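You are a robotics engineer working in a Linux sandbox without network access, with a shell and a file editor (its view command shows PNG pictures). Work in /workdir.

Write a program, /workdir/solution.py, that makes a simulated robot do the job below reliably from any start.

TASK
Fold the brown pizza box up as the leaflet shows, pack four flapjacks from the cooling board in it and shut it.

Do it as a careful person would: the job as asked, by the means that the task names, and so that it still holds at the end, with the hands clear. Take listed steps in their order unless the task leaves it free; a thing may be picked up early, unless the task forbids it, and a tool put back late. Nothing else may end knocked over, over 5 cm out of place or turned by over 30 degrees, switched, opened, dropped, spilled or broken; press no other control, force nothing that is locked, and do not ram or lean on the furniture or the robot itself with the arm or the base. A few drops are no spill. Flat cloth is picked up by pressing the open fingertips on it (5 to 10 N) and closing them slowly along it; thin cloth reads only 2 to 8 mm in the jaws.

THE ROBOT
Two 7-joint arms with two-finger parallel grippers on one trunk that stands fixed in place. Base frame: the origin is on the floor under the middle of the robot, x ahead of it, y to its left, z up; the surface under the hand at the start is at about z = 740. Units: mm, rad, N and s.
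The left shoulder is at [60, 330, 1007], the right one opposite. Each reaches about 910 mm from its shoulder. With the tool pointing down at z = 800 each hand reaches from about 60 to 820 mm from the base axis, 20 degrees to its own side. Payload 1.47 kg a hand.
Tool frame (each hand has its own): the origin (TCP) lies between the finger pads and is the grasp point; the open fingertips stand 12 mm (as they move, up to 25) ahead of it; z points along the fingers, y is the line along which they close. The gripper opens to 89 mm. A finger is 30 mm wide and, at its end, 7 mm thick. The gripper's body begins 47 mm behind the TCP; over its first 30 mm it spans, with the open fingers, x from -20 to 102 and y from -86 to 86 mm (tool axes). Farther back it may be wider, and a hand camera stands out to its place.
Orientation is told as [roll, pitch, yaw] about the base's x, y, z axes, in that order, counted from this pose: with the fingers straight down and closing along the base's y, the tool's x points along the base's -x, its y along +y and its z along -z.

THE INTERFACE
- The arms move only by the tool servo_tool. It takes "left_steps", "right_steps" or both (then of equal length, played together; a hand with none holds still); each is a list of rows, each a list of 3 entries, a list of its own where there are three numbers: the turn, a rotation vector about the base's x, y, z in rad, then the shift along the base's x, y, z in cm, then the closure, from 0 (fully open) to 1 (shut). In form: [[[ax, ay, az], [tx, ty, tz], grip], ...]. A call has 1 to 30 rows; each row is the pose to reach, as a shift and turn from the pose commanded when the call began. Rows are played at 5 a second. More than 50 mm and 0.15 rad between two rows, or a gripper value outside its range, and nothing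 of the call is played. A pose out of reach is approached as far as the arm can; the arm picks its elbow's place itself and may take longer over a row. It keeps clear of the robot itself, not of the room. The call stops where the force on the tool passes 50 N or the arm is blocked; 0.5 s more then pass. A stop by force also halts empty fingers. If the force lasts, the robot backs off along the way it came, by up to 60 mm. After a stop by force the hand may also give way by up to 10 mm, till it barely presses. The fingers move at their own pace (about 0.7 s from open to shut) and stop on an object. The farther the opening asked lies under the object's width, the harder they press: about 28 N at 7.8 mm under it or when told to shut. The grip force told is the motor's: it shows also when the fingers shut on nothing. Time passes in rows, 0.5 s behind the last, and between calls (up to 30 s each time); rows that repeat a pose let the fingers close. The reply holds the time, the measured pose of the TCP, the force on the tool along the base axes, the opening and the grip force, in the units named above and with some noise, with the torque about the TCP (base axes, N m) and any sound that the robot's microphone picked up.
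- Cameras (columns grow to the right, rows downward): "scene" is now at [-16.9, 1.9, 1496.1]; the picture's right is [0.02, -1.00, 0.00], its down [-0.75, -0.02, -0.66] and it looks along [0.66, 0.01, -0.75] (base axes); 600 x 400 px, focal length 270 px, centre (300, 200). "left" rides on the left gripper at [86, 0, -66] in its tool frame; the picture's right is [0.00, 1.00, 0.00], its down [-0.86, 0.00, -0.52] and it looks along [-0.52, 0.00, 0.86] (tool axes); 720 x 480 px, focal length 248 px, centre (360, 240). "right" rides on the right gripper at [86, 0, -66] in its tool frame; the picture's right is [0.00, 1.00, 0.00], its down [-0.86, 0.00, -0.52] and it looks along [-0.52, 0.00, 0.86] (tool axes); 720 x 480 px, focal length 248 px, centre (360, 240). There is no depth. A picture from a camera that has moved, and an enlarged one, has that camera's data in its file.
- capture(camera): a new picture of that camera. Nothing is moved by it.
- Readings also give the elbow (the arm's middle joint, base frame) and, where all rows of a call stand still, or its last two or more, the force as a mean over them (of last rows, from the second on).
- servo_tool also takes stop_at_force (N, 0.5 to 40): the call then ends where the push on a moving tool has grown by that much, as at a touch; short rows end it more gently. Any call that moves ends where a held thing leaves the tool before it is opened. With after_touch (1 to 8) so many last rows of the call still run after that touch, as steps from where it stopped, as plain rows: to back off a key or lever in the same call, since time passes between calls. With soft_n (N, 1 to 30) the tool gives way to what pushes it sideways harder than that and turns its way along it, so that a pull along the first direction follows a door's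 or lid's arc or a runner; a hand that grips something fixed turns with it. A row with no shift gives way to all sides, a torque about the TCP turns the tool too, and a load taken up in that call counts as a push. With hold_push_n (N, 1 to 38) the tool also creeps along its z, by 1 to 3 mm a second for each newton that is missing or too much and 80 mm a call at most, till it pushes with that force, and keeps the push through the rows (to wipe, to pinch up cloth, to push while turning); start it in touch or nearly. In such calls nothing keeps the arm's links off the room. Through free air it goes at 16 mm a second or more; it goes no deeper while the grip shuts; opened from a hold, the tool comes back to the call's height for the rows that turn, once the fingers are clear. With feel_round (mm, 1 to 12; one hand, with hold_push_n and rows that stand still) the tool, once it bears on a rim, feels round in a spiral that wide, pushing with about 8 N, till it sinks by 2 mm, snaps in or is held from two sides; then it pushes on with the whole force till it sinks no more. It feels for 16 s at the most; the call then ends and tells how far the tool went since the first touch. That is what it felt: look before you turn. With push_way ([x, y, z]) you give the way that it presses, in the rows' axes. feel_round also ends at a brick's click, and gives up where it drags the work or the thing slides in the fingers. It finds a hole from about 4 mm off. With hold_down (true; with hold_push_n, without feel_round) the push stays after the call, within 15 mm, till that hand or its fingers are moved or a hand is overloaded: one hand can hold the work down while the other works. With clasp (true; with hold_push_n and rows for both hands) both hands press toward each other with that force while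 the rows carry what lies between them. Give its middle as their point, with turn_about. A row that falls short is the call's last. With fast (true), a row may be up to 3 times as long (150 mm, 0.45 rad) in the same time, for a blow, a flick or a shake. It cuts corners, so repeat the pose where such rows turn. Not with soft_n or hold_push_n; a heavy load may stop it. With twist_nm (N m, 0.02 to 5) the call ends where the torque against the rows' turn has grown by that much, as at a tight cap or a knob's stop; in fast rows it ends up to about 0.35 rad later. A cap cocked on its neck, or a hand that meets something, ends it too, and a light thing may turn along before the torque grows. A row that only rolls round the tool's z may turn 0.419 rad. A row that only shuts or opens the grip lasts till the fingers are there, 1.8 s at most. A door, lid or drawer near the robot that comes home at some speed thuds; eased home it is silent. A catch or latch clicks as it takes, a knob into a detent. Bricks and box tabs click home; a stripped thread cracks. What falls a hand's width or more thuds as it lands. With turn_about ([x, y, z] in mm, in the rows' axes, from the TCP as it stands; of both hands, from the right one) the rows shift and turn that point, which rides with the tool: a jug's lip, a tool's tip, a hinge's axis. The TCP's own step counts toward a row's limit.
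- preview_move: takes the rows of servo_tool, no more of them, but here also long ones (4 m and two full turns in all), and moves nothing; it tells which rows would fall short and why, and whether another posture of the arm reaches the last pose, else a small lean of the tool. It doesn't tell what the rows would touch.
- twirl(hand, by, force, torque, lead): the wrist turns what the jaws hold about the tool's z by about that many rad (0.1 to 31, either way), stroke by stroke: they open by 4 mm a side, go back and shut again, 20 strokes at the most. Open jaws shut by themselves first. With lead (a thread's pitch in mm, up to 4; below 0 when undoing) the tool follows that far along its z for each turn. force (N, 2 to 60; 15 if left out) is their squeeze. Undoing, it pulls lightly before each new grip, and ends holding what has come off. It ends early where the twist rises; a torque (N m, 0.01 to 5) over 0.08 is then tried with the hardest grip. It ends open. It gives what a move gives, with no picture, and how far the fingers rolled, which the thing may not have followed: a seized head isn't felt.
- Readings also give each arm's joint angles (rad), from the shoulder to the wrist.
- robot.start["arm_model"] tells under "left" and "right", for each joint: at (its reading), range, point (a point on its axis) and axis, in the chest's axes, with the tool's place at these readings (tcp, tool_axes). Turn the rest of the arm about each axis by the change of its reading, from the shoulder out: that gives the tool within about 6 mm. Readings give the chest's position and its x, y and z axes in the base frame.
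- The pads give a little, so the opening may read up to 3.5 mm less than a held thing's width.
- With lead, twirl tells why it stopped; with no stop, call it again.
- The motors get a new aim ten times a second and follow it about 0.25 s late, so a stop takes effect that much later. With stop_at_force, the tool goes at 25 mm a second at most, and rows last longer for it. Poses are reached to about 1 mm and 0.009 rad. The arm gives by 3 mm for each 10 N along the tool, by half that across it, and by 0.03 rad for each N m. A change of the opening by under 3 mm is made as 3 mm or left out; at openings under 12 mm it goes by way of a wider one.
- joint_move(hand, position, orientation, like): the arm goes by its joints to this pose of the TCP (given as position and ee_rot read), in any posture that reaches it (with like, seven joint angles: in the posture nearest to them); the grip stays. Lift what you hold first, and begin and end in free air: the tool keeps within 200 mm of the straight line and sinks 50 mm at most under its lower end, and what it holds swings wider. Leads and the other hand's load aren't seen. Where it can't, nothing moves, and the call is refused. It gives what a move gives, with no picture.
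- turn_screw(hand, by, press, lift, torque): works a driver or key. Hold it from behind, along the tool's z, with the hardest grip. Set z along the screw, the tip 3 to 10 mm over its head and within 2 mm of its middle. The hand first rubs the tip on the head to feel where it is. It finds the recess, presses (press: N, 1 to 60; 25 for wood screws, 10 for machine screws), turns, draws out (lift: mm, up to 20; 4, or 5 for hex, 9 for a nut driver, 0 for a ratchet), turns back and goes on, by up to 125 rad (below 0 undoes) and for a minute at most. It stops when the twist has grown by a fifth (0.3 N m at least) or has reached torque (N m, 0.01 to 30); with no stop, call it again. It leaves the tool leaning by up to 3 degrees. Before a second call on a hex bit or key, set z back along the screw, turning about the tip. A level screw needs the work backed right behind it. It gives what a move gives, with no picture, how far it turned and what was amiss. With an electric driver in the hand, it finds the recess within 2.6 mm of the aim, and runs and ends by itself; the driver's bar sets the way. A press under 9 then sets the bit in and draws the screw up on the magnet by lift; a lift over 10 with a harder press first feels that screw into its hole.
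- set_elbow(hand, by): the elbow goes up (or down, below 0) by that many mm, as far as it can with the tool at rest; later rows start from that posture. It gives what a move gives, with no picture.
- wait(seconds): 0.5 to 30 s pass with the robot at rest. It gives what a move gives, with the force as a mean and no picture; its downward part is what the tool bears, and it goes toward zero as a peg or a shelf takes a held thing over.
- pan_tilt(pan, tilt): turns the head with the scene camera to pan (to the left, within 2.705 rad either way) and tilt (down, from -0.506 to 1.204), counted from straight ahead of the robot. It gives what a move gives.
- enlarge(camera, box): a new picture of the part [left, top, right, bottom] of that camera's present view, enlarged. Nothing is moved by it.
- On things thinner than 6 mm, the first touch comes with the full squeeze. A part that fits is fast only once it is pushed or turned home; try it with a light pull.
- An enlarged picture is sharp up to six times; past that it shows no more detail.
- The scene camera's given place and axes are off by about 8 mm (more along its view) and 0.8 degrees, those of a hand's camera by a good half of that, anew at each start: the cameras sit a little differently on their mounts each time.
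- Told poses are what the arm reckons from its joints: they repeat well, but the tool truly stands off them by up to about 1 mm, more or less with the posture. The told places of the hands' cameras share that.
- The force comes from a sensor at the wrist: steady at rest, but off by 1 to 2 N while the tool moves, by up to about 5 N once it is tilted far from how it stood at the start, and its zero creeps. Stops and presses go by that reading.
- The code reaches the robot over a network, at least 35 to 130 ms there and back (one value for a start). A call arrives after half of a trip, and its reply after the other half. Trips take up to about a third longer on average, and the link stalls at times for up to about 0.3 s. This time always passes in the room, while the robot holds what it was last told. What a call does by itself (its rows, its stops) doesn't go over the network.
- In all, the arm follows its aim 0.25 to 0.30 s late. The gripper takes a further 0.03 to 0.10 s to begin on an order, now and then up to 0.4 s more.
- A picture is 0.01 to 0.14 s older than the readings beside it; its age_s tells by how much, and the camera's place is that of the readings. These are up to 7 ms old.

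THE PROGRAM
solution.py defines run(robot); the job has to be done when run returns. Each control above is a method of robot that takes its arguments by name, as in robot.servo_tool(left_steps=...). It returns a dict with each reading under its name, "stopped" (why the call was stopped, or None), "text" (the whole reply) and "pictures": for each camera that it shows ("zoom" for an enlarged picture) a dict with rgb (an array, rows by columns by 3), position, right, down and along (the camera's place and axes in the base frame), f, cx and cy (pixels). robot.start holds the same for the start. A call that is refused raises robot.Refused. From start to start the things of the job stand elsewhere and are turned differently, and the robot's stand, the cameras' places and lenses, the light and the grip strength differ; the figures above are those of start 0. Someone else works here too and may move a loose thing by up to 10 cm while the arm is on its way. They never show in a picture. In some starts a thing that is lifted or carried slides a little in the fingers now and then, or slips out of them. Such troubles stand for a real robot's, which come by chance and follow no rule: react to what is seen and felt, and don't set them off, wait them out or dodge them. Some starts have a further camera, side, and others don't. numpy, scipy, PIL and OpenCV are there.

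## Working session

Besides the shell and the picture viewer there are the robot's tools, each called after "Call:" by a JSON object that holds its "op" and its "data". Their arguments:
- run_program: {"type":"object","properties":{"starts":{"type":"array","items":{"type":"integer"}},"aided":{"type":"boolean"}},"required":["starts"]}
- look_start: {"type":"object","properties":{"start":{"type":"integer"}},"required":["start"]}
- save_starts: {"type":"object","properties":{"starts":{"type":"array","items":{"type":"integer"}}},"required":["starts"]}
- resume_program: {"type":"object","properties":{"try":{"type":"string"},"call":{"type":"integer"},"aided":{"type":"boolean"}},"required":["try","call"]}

Start 0 reads:
time_s: 0.0
left_position: [408.6, 217.3, 1065.9]
left_ee_rot: [0.0, 0.0, 0.0]
left_force: [0.0, 0.0, 0.0]
left_torque: [0.0, 0.0, 0.0]
left_width: 88.8
left_grip_force: 0.0
left_joint angles: [0.648, -0.4, -0.272, 2.133, -0.106, 1.396, -2.726]
left_elbow: [15.0, 382.1, 1296.8]
right_position: [438.1, -148.6, 1015.4]
right_ee_rot: [0.0, 0.0, 0.0]
right_force: [0.0, 0.0, 0.0]
right_torque: [0.0, 0.0, 0.0]
right_width: 88.8
right_grip_force: 0.1
right_joint angles: [1.454, -0.328, -0.892, 2.101, -0.265, 1.262, -2.468]
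right_elbow: [93.1, -397.9, 1294.9]
chest position: [0.2, -0.2, 1006.9]
chest axes: [[1.0, -0.0002, 0.0], [0.0002, 1.0, 0.0], [0.0, 0.0, 1.0]]
head pan, tilt: [0.023, 0.848]
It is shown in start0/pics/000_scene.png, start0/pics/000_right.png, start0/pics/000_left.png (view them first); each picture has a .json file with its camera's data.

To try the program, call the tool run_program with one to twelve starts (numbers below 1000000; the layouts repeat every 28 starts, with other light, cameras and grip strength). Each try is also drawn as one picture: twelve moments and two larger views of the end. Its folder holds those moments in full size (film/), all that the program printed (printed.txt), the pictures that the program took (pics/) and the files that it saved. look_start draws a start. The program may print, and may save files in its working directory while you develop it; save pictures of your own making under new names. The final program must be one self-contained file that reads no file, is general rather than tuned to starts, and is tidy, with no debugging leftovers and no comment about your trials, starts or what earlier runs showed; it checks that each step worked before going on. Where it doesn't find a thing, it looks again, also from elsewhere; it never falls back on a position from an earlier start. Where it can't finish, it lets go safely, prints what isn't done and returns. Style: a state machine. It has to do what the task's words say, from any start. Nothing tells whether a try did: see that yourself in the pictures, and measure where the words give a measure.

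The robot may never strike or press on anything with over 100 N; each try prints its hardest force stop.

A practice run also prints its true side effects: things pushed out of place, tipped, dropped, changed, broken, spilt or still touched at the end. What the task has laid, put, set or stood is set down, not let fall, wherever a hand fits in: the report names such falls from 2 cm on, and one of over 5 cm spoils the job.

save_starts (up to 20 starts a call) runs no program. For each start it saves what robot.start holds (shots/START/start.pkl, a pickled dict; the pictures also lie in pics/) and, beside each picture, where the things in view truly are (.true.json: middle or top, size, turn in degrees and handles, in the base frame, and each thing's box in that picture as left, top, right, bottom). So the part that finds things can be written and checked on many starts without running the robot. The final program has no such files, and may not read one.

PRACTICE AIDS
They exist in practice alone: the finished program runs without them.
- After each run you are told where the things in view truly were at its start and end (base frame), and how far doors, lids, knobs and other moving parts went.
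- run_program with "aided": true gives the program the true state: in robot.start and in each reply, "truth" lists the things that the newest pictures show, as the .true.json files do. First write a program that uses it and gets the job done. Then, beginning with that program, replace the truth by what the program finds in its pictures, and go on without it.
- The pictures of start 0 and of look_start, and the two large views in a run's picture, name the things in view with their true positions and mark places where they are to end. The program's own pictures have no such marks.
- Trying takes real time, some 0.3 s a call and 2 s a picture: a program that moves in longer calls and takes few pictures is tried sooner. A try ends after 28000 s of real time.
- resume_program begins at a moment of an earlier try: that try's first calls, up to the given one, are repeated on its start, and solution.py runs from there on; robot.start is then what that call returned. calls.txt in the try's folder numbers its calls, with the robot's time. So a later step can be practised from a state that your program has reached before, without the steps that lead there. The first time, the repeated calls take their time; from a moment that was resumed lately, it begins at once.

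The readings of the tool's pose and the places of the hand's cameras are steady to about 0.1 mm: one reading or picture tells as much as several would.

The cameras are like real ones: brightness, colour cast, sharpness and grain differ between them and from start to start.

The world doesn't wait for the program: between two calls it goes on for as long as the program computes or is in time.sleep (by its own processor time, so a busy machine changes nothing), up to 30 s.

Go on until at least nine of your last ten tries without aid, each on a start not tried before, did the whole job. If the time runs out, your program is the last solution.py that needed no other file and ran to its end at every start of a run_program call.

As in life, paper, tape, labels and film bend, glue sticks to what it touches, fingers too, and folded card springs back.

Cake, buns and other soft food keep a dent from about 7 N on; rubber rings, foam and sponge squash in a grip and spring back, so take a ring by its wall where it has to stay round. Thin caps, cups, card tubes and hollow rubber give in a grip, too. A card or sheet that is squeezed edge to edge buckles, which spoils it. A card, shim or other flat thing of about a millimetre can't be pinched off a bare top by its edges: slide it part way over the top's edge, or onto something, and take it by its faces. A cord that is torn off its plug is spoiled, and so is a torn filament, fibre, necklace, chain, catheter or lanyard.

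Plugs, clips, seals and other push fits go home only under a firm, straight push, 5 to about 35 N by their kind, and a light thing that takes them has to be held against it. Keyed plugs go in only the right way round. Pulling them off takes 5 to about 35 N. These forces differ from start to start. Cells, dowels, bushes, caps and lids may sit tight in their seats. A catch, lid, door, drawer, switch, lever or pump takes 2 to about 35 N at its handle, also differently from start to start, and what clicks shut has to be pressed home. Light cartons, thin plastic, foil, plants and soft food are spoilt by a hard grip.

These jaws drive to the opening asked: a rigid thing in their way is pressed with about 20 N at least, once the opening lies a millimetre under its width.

```bash
cd /workdir; ls -laR . | head -50; for f in start0/pics/*.json; do echo $f; cat $f; echo; done; nproc; free -g; python3 -c "import cv2, scipy, numpy; print(cv2.__version__, scipy.__version__, numpy.__version__)"
```

```text
.:
total 16
drwxr-xr-x  4 agent agent 4096 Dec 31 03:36 .
drwxr-xr-x 22 root  root  4096 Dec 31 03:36 ..
drwxr-xr-x  2 agent agent 4096 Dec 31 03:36 pics
drwxr-xr-x  3 agent agent 4096 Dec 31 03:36 start0

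./pics:
total 8
drwxr-xr-x 2 agent agent 4096 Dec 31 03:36 .
drwxr-xr-x 4 agent agent 4096 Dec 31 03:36 ..

./start0:
total 12
drwxr-xr-x 3 agent agent 4096 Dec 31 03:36 .
drwxr-xr-x 4 agent agent 4096 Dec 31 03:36 ..
drwxr-xr-x 2 agent agent 4096 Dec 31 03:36 pics

./start0/pics:
total 1308
drwxr-xr-x 2 agent agent   4096 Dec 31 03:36 .
drwxr-xr-x 3 agent agent   4096 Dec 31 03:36 ..
-rw-r--r-- 1 agent agent    191 Jan  1  1970 000_left.json
-rw-r--r-- 1 agent agent 453726 Jan  1  1970 000_left.png
-rw-r--r-- 1 agent agent    195 Jan  1  1970 000_right.json
-rw-r--r-- 1 agent agent 499329 Jan  1  1970 000_right.png
-rw-r--r-- 1 agent agent    194 Jan  1  1970 000_scene.json
-rw-r--r-- 1 agent agent 364043 Jan  1  1970 000_scene.png
start0/pics/000_left.json
{"position": [322.2, 216.0, 1131.8], "right": [-0.0017, 1.0, 0.0017], "down": [0.8566, 0.0006, 0.516], "along": [0.516, 0.0023, -0.8566], "f": 247.7, "cx": 360.0, "cy": 240.0, "age_s": 0.032}
start0/pics/000_right.json
{"position": [351.9, -148.1, 1081.0], "right": [-0.0006, 1.0, 0.0018], "down": [0.8561, -0.0004, 0.5168], "along": [0.5168, 0.0018, -0.8561], "f": 247.7, "cx": 360.0, "cy": 240.0, "age_s": 0.025}
start0/pics/000_scene.json
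{"position": [-16.9, 1.9, 1496.1], "right": [0.0219, -0.9998, 0.0], "down": [-0.7504, -0.0164, -0.6608], "along": [0.6606, 0.0145, -0.7506], "f": 269.8, "cx": 300.0, "cy": 200.0, "age_s": 0.033}
2
               total        used        free      shared  buff/cache   available
Mem:               3           0           3           0           0           3
Swap:              0           0           0
4.12.0 1.16.1 2.3.5
```

View /workdir/start0/pics/000_scene.png

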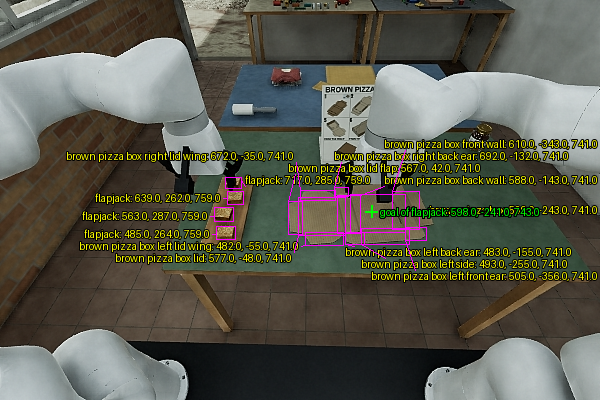

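View /workdir/start0/pics/000_right.png

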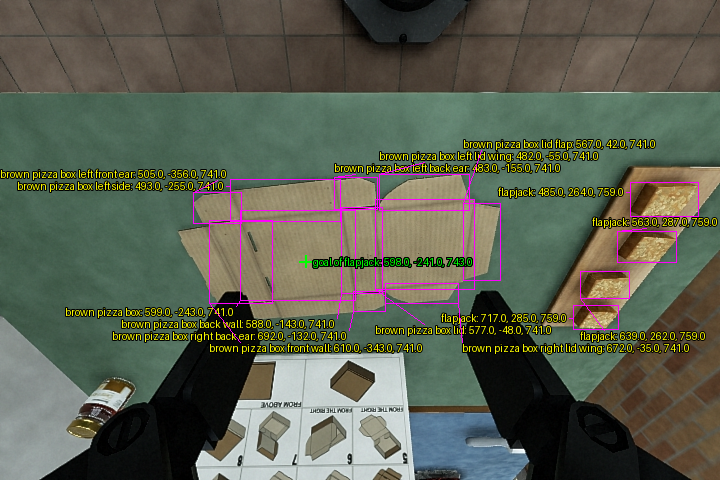

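View /workdir/start0/pics/000_left.png

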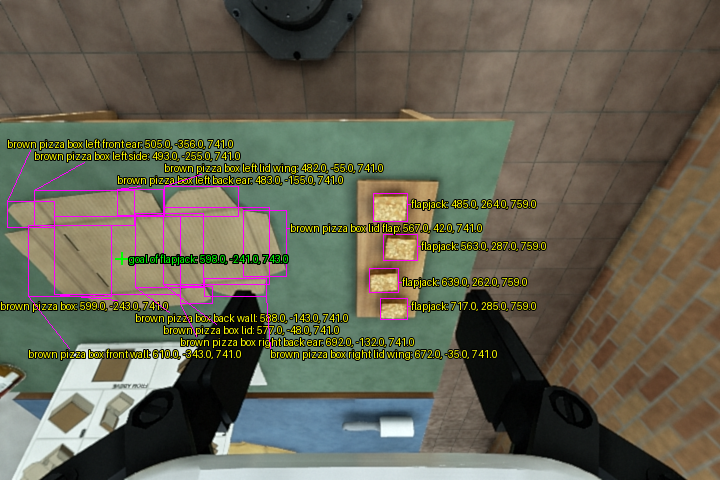

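Call:
{"op": "save_starts", "data": {"starts": [0,1,2,3,4,5,6,7,8,9,10,11,12,13]}}

```text
shots/0: start.pkl, pics/000_scene.true.json, pics/000_right.true.json, pics/000_left.true.json
shots/1: start.pkl, pics/000_scene.true.json, pics/000_right.true.json, pics/000_left.true.json, pics/000_side.true.json
shots/2: start.pkl, pics/000_scene.true.json, pics/000_right.true.json, pics/000_left.true.json
shots/3: start.pkl, pics/000_scene.true.json, pics/000_right.true.json, pics/000_left.true.json
shots/4: start.pkl, pics/000_scene.true.json, pics/000_right.true.json, pics/000_left.true.json
shots/5: start.pkl, pics/000_scene.true.json, pics/000_right.true.json, pics/000_left.true.json, pics/000_side.true.json
shots/6: start.pkl, pics/000_scene.true.json, pics/000_right.true.json, pics/000_left.true.json, pics/000_side.true.json
shots/7: start.pkl, pics/000_scene.true.json, pics/000_right.true.json, pics/000_left.true.json
shots/8: start.pkl, pics/000_scene.true.json, pics/000_right.true.json, pics/000_left.true.json
shots/9: start.pkl, pics/000_scene.true.json, pics/000_right.true.json, pics/000_left.true.json, pics/000_side.true.json
shots/10: start.pkl, pics/000_scene.true.json, pics/000_right.true.json, pics/000_left.true.json, pics/000_side.true.json
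shots/11: start.pkl, pics/000_scene.true.json, pics/000_right.true.json, pics/000_left.true.json, pics/000_side.true.json
shots/12: start.pkl, pics/000_scene.true.json, pics/000_right.true.json, pics/000_left.true.json, pics/000_side.true.json
shots/13: start.pkl, pics/000_scene.true.json, pics/000_right.true.json, pics/000_left.true.json
```

Call:
{"op": "save_starts", "data": {"starts": [14,15,16,17,18,19,20,21,22,23,24,25,26,27]}}

```text
shots/14: start.pkl, pics/000_scene.true.json, pics/000_right.true.json, pics/000_left.true.json, pics/000_side.true.json
shots/15: start.pkl, pics/000_scene.true.json, pics/000_right.true.json, pics/000_left.true.json, pics/000_side.true.json
shots/16: start.pkl, pics/000_scene.true.json, pics/000_right.true.json, pics/000_left.true.json
shots/17: start.pkl, pics/000_scene.true.json, pics/000_right.true.json, pics/000_left.true.json, pics/000_side.true.json
shots/18: start.pkl, pics/000_scene.true.json, pics/000_right.true.json, pics/000_left.true.json, pics/000_side.true.json
shots/19: start.pkl, pics/000_scene.true.json, pics/000_right.true.json, pics/000_left.true.json, pics/000_side.true.json
shots/20: start.pkl, pics/000_scene.true.json, pics/000_right.true.json, pics/000_left.true.json
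shots/21: start.pkl, pics/000_scene.true.json, pics/000_right.true.json, pics/000_left.true.json
shots/22: start.pkl, pics/000_scene.true.json, pics/000_right.true.json, pics/000_left.true.json
shots/23: start.pkl, pics/000_scene.true.json, pics/000_right.true.json, pics/000_left.true.json
shots/24: start.pkl, pics/000_scene.true.json, pics/000_right.true.json, pics/000_left.true.json, pics/000_side.true.json
shots/25: start.pkl, pics/000_scene.true.json, pics/000_right.true.json, pics/000_left.true.json
shots/26: start.pkl, pics/000_scene.true.json, pics/000_right.true.json, pics/000_left.true.json, pics/000_side.true.json
shots/27: start.pkl, pics/000_scene.true.json, pics/000_right.true.json, pics/000_left.true.json, pics/000_side.true.json
```

```bash
cd /workdir; ls shots/0 shots/0/pics; cat shots/0/pics/000_right.true.json; echo; python3 -c "
import pickle
d=pickle.load(open('shots/0/start.pkl','rb'))
for k,v in d.items():
    if k=='pictures':
        for c,p in v.items(): print(c,{a:(b if a!='rgb' else b.shape) for a,b in p.items()})
    else: print(k,v)
"
```

```text
shots/0:
pics
start.pkl

shots/0/pics:
000_left.json
000_left.png
000_left.true.json
000_right.json
000_right.png
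000_right.true.json
000_scene.json
000_scene.png
000_scene.true.json
{"time_s": 0.0, "things": [{"name": "brown pizza box", "centre": [599.0, -243.0, 741.0], "size": [163.0, 153.0, 3.0], "yaw": 6.0, "tilt": 0, "foot_top_z": [740.0, 743.0], "box": [240, 210, 355, 300]}, {"name": "flapjack", "centre": [563.0, 287.0, 759.0], "size": [52.0, 42.0, 18.0], "yaw": -95.0, "tilt": 0, "foot_top_z": [750.0, 768.0], "box": [617, 231, 676, 262]}, {"name": "brown pizza box inside", "top": [598.0, -241.0, 743.0], "size": [136.0, 116.0], "yaw": 6.0}, {"name": "flapjack", "centre": [717.0, 285.0, 759.0], "size": [52.0, 42.0, 18.0], "yaw": -92.0, "tilt": 0, "foot_top_z": [750.0, 768.0], "box": [573, 305, 618, 329]}, {"name": "flapjack", "centre": [485.0, 264.0, 759.0], "size": [52.0, 42.0, 18.0], "yaw": -88.0, "tilt": 0, "foot_top_z": [750.0, 768.0], "box": [630, 182, 698, 216]}, {"name": "flapjack", "centre": [639.0, 262.0, 759.0], "size": [52.0, 42.0, 18.0], "yaw": -85.0, "tilt": 0, "foot_top_z": [750.0, 768.0], "box": [580, 271, 629, 298]}, {"name": "brown pizza box left back ear", "centre": [483.0, -155.0, 741.0], "handles": [[490.0, -133.0, 741.0]], "moves": "turns", "axis": [0.99, 0.11, 0.0], "pivot": [485.0, -182.0, 741.0], "now": 0.0, "shut_open": [90.0, 0.0], "box": [334, 177, 377, 209]}, {"name": "brown pizza box left lid wing", "centre": [482.0, -55.0, 741.0], "handles": [[467.0, -46.0, 741.0]], "moves": "turns", "axis": [-0.11, 0.99, 0.0], "pivot": [501.0, -56.0, 741.0], "now": 0.0, "shut_open": [90.0, 0.0], "box": [379, 174, 469, 210]}, {"name": "brown pizza box left side", "centre": [493.0, -255.0, 741.0], "moves": "turns", "axis": [-0.11, 0.99, 0.0], "pivot": [518.0, -252.0, 741.0], "now": -0.0, "shut_open": [90.0, 0.0], "box": [230, 179, 340, 221]}, {"name": "brown pizza box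 back wall", "centre": [588.0, -143.0, 741.0], "moves": "turns", "axis": [0.99, 0.11, 0.0], "pivot": [590.0, -167.0, 741.0], "now": -0.0, "shut_open": [90.0, 0.0], "box": [341, 207, 382, 293]}, {"name": "brown pizza box lid", "centre": [577.0, -48.0, 741.0], "moves": "turns", "axis": [0.99, 0.11, 0.0], "pivot": [585.0, -119.0, 741.0], "now": 0.0, "shut_open": [90.0, 0.0], "box": [375, 199, 474, 289]}, {"name": "brown pizza box left front ear", "centre": [505.0, -356.0, 741.0], "handles": [[517.0, -378.0, 741.0]], "moves": "turns", "axis": [-0.99, -0.11, 0.0], "pivot": [501.0, -327.0, 741.0], "now": -0.0, "shut_open": [90.0, 0.0], "box": [193, 192, 241, 223]}, {"name": "brown pizza box lid flap", "centre": [567.0, 42.0, 741.0], "handles": [[566.0, 55.0, 741.0]], "moves": "turns", "axis": [0.99, 0.11, 0.0], "pivot": [569.0, 23.0, 741.0], "now": 0.0, "shut_open": [90.0, 0.0], "box": [463, 203, 500, 280]}, {"name": "brown pizza box right back ear", "centre": [692.0, -132.0, 741.0], "handles": [[686.0, -112.0, 741.0]], "moves": "turns", "axis": [0.99, 0.11, 0.0], "pivot": [696.0, -159.0, 741.0], "now": 0.0, "shut_open": [90.0, 0.0], "box": [353, 291, 385, 311]}, {"name": "brown pizza box front wall", "centre": [610.0, -343.0, 741.0], "moves": "turns", "axis": [-0.99, -0.11, 0.0], "pivot": [607.0, -319.0, 741.0], "now": -0.0, "shut_open": [90.0, 0.0], "box": [209, 220, 272, 303]}, {"name": "brown pizza box right lid wing", "centre": [672.0, -35.0, 741.0], "handles": [[684.0, -22.0, 741.0]], "moves": "turns", "axis": [0.11, -0.99, 0.0], "pivot": [654.0, -39.0, 741.0], "now": 0.0, "shut_open": [90.0, 0.0], "box": [385, 283, 458, 303]}]}
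stopped None
text time_s: 0.0
left_position: [408.6, 217.3, 1065.9]
left_ee_rot: [0.0, 0.0, 0.0]
left_force: [0.0, 0.0, 0.0]
left_torque: [0.0, 0.0, 0.0]
left_width: 88.8
left_grip_force: 0.0
left_joint angles: [0.648, -0.4, -0.272, 2.133, -0.106, 1.396, -2.726]
left_elbow: [15.0, 382.1, 1296.8]
right_position: [438.1, -148.6, 1015.4]
right_ee_rot: [0.0, 0.0, 0.0]
right_force: [0.0, 0.0, 0.0]
right_torque: [0.0, 0.0, 0.0]
right_width: 88.8
right_grip_force: 0.1
right_joint angles: [1.454, -0.328, -0.892, 2.101, -0.265, 1.262, -2.468]
right_elbow: [93.1, -397.9, 1294.9]
chest position: [0.2, -0.2, 1006.9]
chest axes: [[1.0, -0.0002, 0.0], [0.0002, 1.0, 0.0], [0.0, 0.0, 1.0]]
head pan, tilt: [0.023, 0.848]
time_s 0.0
left_position [408.6, 217.3, 1065.9]
left_ee_rot [0.0, 0.0, 0.0]
left_force [0.0, 0.0, 0.0]
left_torque [0.0, 0.0, 0.0]
left_width 88.8
left_grip_force 0.0
left_joint angles [0.648, -0.4, -0.272, 2.133, -0.106, 1.396, -2.726]
left_elbow [15.0, 382.1, 1296.8]
right_position [438.1, -148.6, 1015.4]
right_ee_rot [0.0, 0.0, 0.0]
right_force [0.0, 0.0, 0.0]
right_torque [0.0, 0.0, 0.0]
right_width 88.8
right_grip_force 0.1
right_joint angles [1.454, -0.328, -0.892, 2.101, -0.265, 1.262, -2.468]
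right_elbow [93.1, -397.9, 1294.9]
chest position [0.2, -0.2, 1006.9]
chest axes [[1.0, -0.0002, 0.0], [0.0002, 1.0, 0.0], [0.0, 0.0, 1.0]]
head pan, tilt [0.023, 0.848]
scene {'position': array([ -16.9,    1.9, 1496.1]), 'right': array([ 0.0219, -0.9998,  0.    ]), 'down': array([-0.7504, -0.0164, -0.6608]), 'along': array([ 0.6606,  0.0145, -0.7506]), 'f': 269.8, 'cx': 300.0, 'cy': 200.0, 'age_s': 0.033, 'rgb': (400, 600, 3)}
right {'position': array([ 351.9, -148.1, 1081. ]), 'right': array([-6.0e-04,  1.0e+00,  1.8e-03]), 'down': array([ 8.561e-01, -4.000e-04,  5.168e-01]), 'along': array([ 0.5168,  0.0018, -0.8561]), 'f': 247.7, 'cx': 360.0, 'cy': 240.0, 'age_s': 0.025, 'rgb': (480, 720, 3)}
left {'position': array([ 322.2,  216. , 1131.8]), 'right': array([-0.0017,  1.    ,  0.0017]), 'down': array([8.566e-01, 6.000e-04, 5.160e-01]), 'along': array([ 0.516 ,  0.0023, -0.8566]), 'f': 247.7, 'cx': 360.0, 'cy': 240.0, 'age_s': 0.032, 'rgb': (480, 720, 3)}
arm_model {'left': {'at': [0.64769, -0.39898, -0.27192, 2.13314, -0.10612, 1.39574, -2.72638], 'range': [[-3.05433, 3.05433], [-2.02458, 2.05949], [-3.05433, 3.05433], [-0.05236, 3.15905], [-3.05433, 3.05433], [-1.65806, 3.10669], [-3.05433, 3.05433]], 'point': [[60.0, 330.0, 0.0], [60.0, 330.0, 0.0], [-30.8, 398.7, 270.0], [14.9, 381.8, 289.6], [339.2, 248.0, 305.6], [339.2, 248.0, 305.6], [408.7, 217.4, 208.6]], 'axis': [[0.0, 0.0, -1.0], [0.6033, 0.7975, 0.0], [0.3098, -0.2343, -0.9215], [0.3837, 0.9176, -0.1044], [-0.9011, 0.3967, 0.1748], [0.4029, 0.9152, 0.0], [0.0007, -0.0003, 1.0]], 'slides': [False, False, False, False, False, False, False], 'tcp': [408.6, 217.5, 58.8], 'tool_axes': [[-1.0, -0.0006, 0.0007], [-0.0006, 1.0, 0.0003], [-0.0007, 0.0003, -1.0]]}, 'right': {'at': [1.45421, -0.32812, -0.89099, 2.10085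, -0.26599, 1.2617, -2.46877], 'range': [[-3.05433, 3.05433], [-2.02458, 2.05949], [-3.05433, 3.05433], [-0.05236, 3.15905], [-3.05433, 3.05433], [-1.65806, 3.10669], [-3.05433, 3.05433]], 'point': [[60.0, -330.0, 0.0], [60.0, -330.0, 0.0], [49.0, -423.8, 277.4], [93.2, -397.5, 288.0], [378.9, -196.0, 255.2], [378.9, -196.0, 255.2], [438.4, -148.6, 158.2]], 'axis': [[0.0, 0.0, 1.0], [-0.9932, 0.1163, 0.0], [-0.0375, -0.3201, 0.9466], [-0.5387, 0.8043, 0.2507], [0.7451, 0.5937, -0.3038], [-0.6231, 0.7821, 0.0002], [0.0003, 0.0005, -1.0]], 'slides': [False, False, False, False, False, False, False], 'tcp': [438.4, -148.5, 8.4], 'tool_axes': [[-1.0, 0.0002, -0.0003], [0.0002, 1.0, 0.0005], [0.0003, 0.0005, -1.0]]}}
```

```bash
cd /workdir; cat > summ.py <<'E'
import json,glob,pickle,numpy as np
for s in range(28):
    th={}
    fl=[]
    for f in glob.glob(f'shots/{s}/pics/*.true.json'):
        for t in json.load(open(f))['things']:
            if t['name']=='flapjack':
                if t['centre'] not in [x['centre'] for x in fl]: fl.append(t)
            else: th[t['name']]=t
    d=pickle.load(open(f'shots/{s}/start.pkl','rb'))
    names=[n for n in th if not n.startswith('brown pizza box')]
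    b=th.get('brown pizza box')
    l=th.get('brown pizza box lid')
    print(s,b['centre'],b['size'],b['yaw'],'lid',l and l['centre'],names,len(fl),[(f['centre'],f['yaw']) for f in fl],fl[0]['size'], d['chest position'])
E
python3 summ.py
python3 -c "
from PIL import Image
for k in range(2):
    W=Image.new('RGB',(600*4,400*4))
    for i in range(14):
        W.paste(Image.open(f'shots/{k*14+i}/pics/000_scene.png'),(600*(i%4),400*(i//4)))
    W.save(f'pics/scenes{k}.png')
"
```

```text
0 [599.0, -243.0, 741.0] [163.0, 153.0, 3.0] 6.0 lid [577.0, -48.0, 741.0] [] 4 [([563.0, 287.0, 759.0], -95.0), ([717.0, 285.0, 759.0], -92.0), ([485.0, 264.0, 759.0], -88.0), ([639.0, 262.0, 759.0], -85.0)] [52.0, 42.0, 18.0] [0.2, -0.2, 1006.9]
1 [607.0, -231.0, 741.0] [163.0, 153.0, 3.0] 143.0 lid [490.0, -388.0, 741.0] [] 4 [([776.0, 216.0, 759.0], 172.0), ([756.0, -15.0, 759.0], 167.0), ([747.0, 65.0, 759.0], 175.0), ([785.0, 136.0, 759.0], 165.0)] [52.0, 42.0, 18.0] [-0.2, -0.0, 1006.9]
2 [482.0, -66.0, 741.0] [163.0, 153.0, 3.0] -179.0 lid [484.0, -262.0, 741.0] [] 4 [([516.0, 267.0, 759.0], 104.0), ([596.0, 254.0, 759.0], 94.0), ([443.0, 232.0, 759.0], 97.0), ([669.0, 289.0, 759.0], 101.0)] [52.0, 42.0, 18.0] [0.1, 0.3, 1006.9]
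3 [539.0, -63.0, 741.0] [163.0, 153.0, 3.0] 169.0 lid [503.0, -256.0, 741.0] [] 4 [([728.0, 210.0, 759.0], -92.0), ([882.0, 217.0, 759.0], -89.0), ([652.0, 183.0, 759.0], -85.0), ([806.0, 189.0, 759.0], -82.0)] [52.0, 42.0, 18.0] [-0.0, 0.1, 1006.9]
4 [646.0, -124.0, 741.0] [163.0, 153.0, 3.0] 140.0 lid [521.0, -276.0, 741.0] [] 4 [([572.0, 156.0, 759.0], -98.0), ([726.0, 146.0, 759.0], -95.0), ([494.0, 137.0, 759.0], -91.0), ([648.0, 127.0, 759.0], -88.0)] [52.0, 42.0, 18.0] [0.1, -0.0, 1007.1]
5 [623.0, -276.0, 741.0] [163.0, 153.0, 3.0] 158.0 lid [548.0, -457.0, 741.0] ['cooling board'] 4 [([682.0, 68.0, 759.0], -30.0), ([785.0, 276.0, 759.0], -34.0), ([703.0, 146.0, 759.0], -36.0), ([764.0, 198.0, 759.0], -26.0)] [52.0, 42.0, 18.0] [-0.1, -0.1, 1007.0]
6 [524.0, -147.0, 741.0] [163.0, 153.0, 3.0] -168.0 lid None [] 4 [([707.0, 121.0, 759.0], -85.0), ([553.0, 125.0, 759.0], -89.0), ([630.0, 147.0, 759.0], -95.0), ([784.0, 143.0, 759.0], -93.0)] [52.0, 42.0, 18.0] [0.0, -0.2, 1007.1]
7 [474.0, -252.0, 741.0] [163.0, 153.0, 3.0] -137.0 lid None ['cooling board'] 4 [([606.0, 12.0, 759.0], 151.0), ([677.0, 148.0, 759.0], 149.0), ([691.0, 228.0, 759.0], 155.0), ([620.0, 91.0, 759.0], 159.0)] [52.0, 42.0, 18.0] [0.0, 0.0, 1007.2]
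8 [567.0, -76.0, 741.0] [163.0, 153.0, 3.0] 142.0 lid [447.0, -232.0, 741.0] ['cooling board'] 4 [([707.0, 151.0, 759.0], -134.0), ([594.0, 255.0, 759.0], -136.0), ([634.0, 185.0, 759.0], -126.0), ([521.0, 289.0, 759.0], -130.0)] [52.0, 42.0, 18.0] [0.1, -0.1, 1007.1]
9 [573.0, 17.0, 741.0] [163.0, 153.0, 3.0] -173.0 lid [597.0, -178.0, 741.0] [] 4 [([697.0, 242.0, 759.0], -115.0), ([775.0, 223.0, 759.0], -122.0), ([643.0, 302.0, 759.0], -125.0), ([565.0, 321.0, 759.0], -118.0)] [52.0, 42.0, 18.0] [-0.0, -0.1, 1007.1]
10 [537.0, -81.0, 741.0] [163.0, 153.0, 3.0] 156.0 lid [457.0, -260.0, 741.0] ['cooling board'] 4 [([480.0, 200.0, 759.0], -41.0), ([586.0, 311.0, 759.0], -38.0), ([622.0, 383.0, 759.0], -45.0), ([516.0, 272.0, 759.0], -48.0)] [52.0, 42.0, 18.0] [0.1, 0.1, 1007.0]
11 [484.0, -180.0, 741.0] [163.0, 153.0, 3.0] -138.0 lid None [] 4 [([633.0, 208.0, 759.0], 108.0), ([416.0, 124.0, 759.0], 104.0), ([565.0, 164.0, 759.0], 101.0), ([484.0, 167.0, 759.0], 111.0)] [52.0, 42.0, 18.0] [-0.1, 0.0, 1007.1]
12 [549.0, -170.0, 741.0] [163.0, 153.0, 3.0] 101.0 lid [357.0, -208.0, 741.0] ['cooling board'] 4 [([576.0, 151.0, 759.0], 177.0), ([560.0, 383.0, 759.0], -179.0), ([581.0, 305.0, 759.0], 174.0), ([554.0, 229.0, 759.0], -176.0)] [52.0, 42.0, 18.0] [0.0, 0.3, 1007.0]
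13 [634.0, -69.0, 741.0] [163.0, 153.0, 3.0] 115.0 lid [457.0, -153.0, 741.0] ['cooling board'] 4 [([577.0, 316.0, 759.0], -15.0), ([527.0, 252.0, 759.0], -25.0), ([581.0, 396.0, 759.0], -22.0), ([522.0, 172.0, 759.0], -18.0)] [52.0, 42.0, 18.0] [-0.2, 0.0, 1006.9]
14 [593.0, -144.0, 741.0] [163.0, 153.0, 3.0] -169.0 lid None ['cooling board'] 4 [([492.0, 199.0, 759.0], -35.0), ([553.0, 253.0, 759.0], -25.0), ([572.0, 331.0, 759.0], -33.0), ([473.0, 121.0, 759.0], -29.0)] [52.0, 42.0, 18.0] [-0.0, -0.1, 1007.0]
15 [583.0, -182.0, 741.0] [163.0, 153.0, 3.0] 177.0 lid [573.0, -379.0, 741.0] ['cooling board'] 4 [([599.0, 164.0, 759.0], 126.0), ([733.0, 242.0, 759.0], 123.0), ([545.0, 105.0, 759.0], 119.0), ([678.0, 182.0, 759.0], 116.0)] [52.0, 42.0, 18.0] [-0.0, 0.2, 1006.9]
16 [630.0, -126.0, 741.0] [163.0, 153.0, 3.0] 159.0 lid [559.0, -310.0, 741.0] [] 4 [([720.0, 334.0, 759.0], -173.0), ([731.0, 180.0, 759.0], -170.0), ([749.0, 259.0, 759.0], -180.0), ([761.0, 105.0, 759.0], -177.0)] [52.0, 42.0, 18.0] [0.1, 0.0, 1007.0]
17 [653.0, -151.0, 741.0] [163.0, 153.0, 3.0] 6.0 lid [633.0, 45.0, 741.0] [] 4 [([612.0, 266.0, 759.0], -100.0), ([763.0, 233.0, 759.0], -96.0), ([692.0, 273.0, 759.0], -106.0), ([843.0, 240.0, 759.0], -104.0)] [52.0, 42.0, 18.0] [0.2, -0.1, 1007.0]
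18 [620.0, 19.0, 741.0] [163.0, 153.0, 3.0] 176.0 lid [607.0, -177.0, 741.0] ['cooling board'] 4 [([803.0, 283.0, 759.0], -121.0), ([724.0, 301.0, 759.0], -114.0), ([590.0, 377.0, 759.0], -117.0), ([669.0, 360.0, 759.0], -124.0)] [52.0, 42.0, 18.0] [0.0, 0.0, 1007.0]
19 [648.0, -78.0, 741.0] [163.0, 153.0, 3.0] -168.0 lid [688.0, -270.0, 741.0] ['cooling board'] 4 [([723.0, 179.0, 759.0], -88.0), ([648.0, 208.0, 759.0], -98.0), ([801.0, 197.0, 759.0], -96.0), ([569.0, 190.0, 759.0], -92.0)] [52.0, 42.0, 18.0] [0.0, -0.1, 1006.9]
20 [647.0, -210.0, 741.0] [163.0, 153.0, 3.0] 131.0 lid [500.0, -339.0, 741.0] [] 4 [([686.0, 288.0, 759.0], 148.0), ([574.0, 85.0, 759.0], 144.0), ([662.0, 211.0, 759.0], 141.0), ([598.0, 162.0, 759.0], 151.0)] [52.0, 42.0, 18.0] [-0.1, 0.1, 1007.0]
21 [637.0, -43.0, 741.0] [163.0, 153.0, 3.0] 139.0 lid [509.0, -191.0, 741.0] [] 4 [([691.0, 245.0, 759.0], -105.0), ([628.0, 295.0, 759.0], -115.0), ([547.0, 301.0, 759.0], -108.0), ([772.0, 240.0, 759.0], -113.0)] [52.0, 42.0, 18.0] [-0.1, -0.0, 1006.9]
22 [529.0, -339.0, 741.0] [163.0, 153.0, 3.0] 158.0 lid None ['cooling board'] 4 [([640.0, 88.0, 759.0], -109.0), ([580.0, 142.0, 759.0], -119.0), ([500.0, 153.0, 759.0], -112.0), ([720.0, 78.0, 759.0], -116.0)] [52.0, 42.0, 18.0] [0.1, -0.1, 1007.1]
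23 [522.0, -46.0, 741.0] [163.0, 153.0, 3.0] 158.0 lid [450.0, -229.0, 741.0] ['cooling board'] 4 [([530.0, 231.0, 759.0], 105.0), ([682.0, 255.0, 759.0], 101.0), ([610.0, 220.0, 759.0], 95.0), ([457.0, 196.0, 759.0], 97.0)] [52.0, 42.0, 18.0] [0.0, -0.0, 1006.9]
24 [541.0, -69.0, 741.0] [163.0, 153.0, 3.0] 168.0 lid [500.0, -261.0, 741.0] [] 4 [([830.0, 349.0, 759.0], -75.0), ([763.0, 305.0, 759.0], -68.0), ([615.0, 262.0, 759.0], -71.0), ([682.0, 306.0, 759.0], -78.0)] [52.0, 42.0, 18.0] [0.1, -0.0, 1007.2]
25 [577.0, -100.0, 741.0] [163.0, 153.0, 3.0] 159.0 lid [505.0, -283.0, 741.0] ['cooling board'] 4 [([571.0, 300.0, 759.0], 87.0), ([491.0, 289.0, 759.0], 79.0), ([643.0, 264.0, 759.0], 77.0), ([723.0, 275.0, 759.0], 83.0)] [52.0, 42.0, 18.0] [-0.2, 0.0, 1006.8]
26 [531.0, -179.0, 741.0] [163.0, 153.0, 3.0] -139.0 lid None ['cooling board'] 4 [([401.0, 276.0, 759.0], 40.0), ([571.0, 118.0, 759.0], 44.0), ([502.0, 160.0, 759.0], 37.0), ([470.0, 234.0, 759.0], 47.0)] [52.0, 42.0, 18.0] [-0.1, 0.1, 1007.0]
27 [561.0, -110.0, 741.0] [163.0, 153.0, 3.0] 154.0 lid [475.0, -287.0, 741.0] ['cooling board'] 4 [([452.0, 194.0, 759.0], -16.0), ([501.0, 421.0, 759.0], -20.0), ([500.0, 340.0, 759.0], -12.0), ([453.0, 275.0, 759.0], -22.0)] [52.0, 42.0, 18.0] [-0.1, 0.1, 1006.8]
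```

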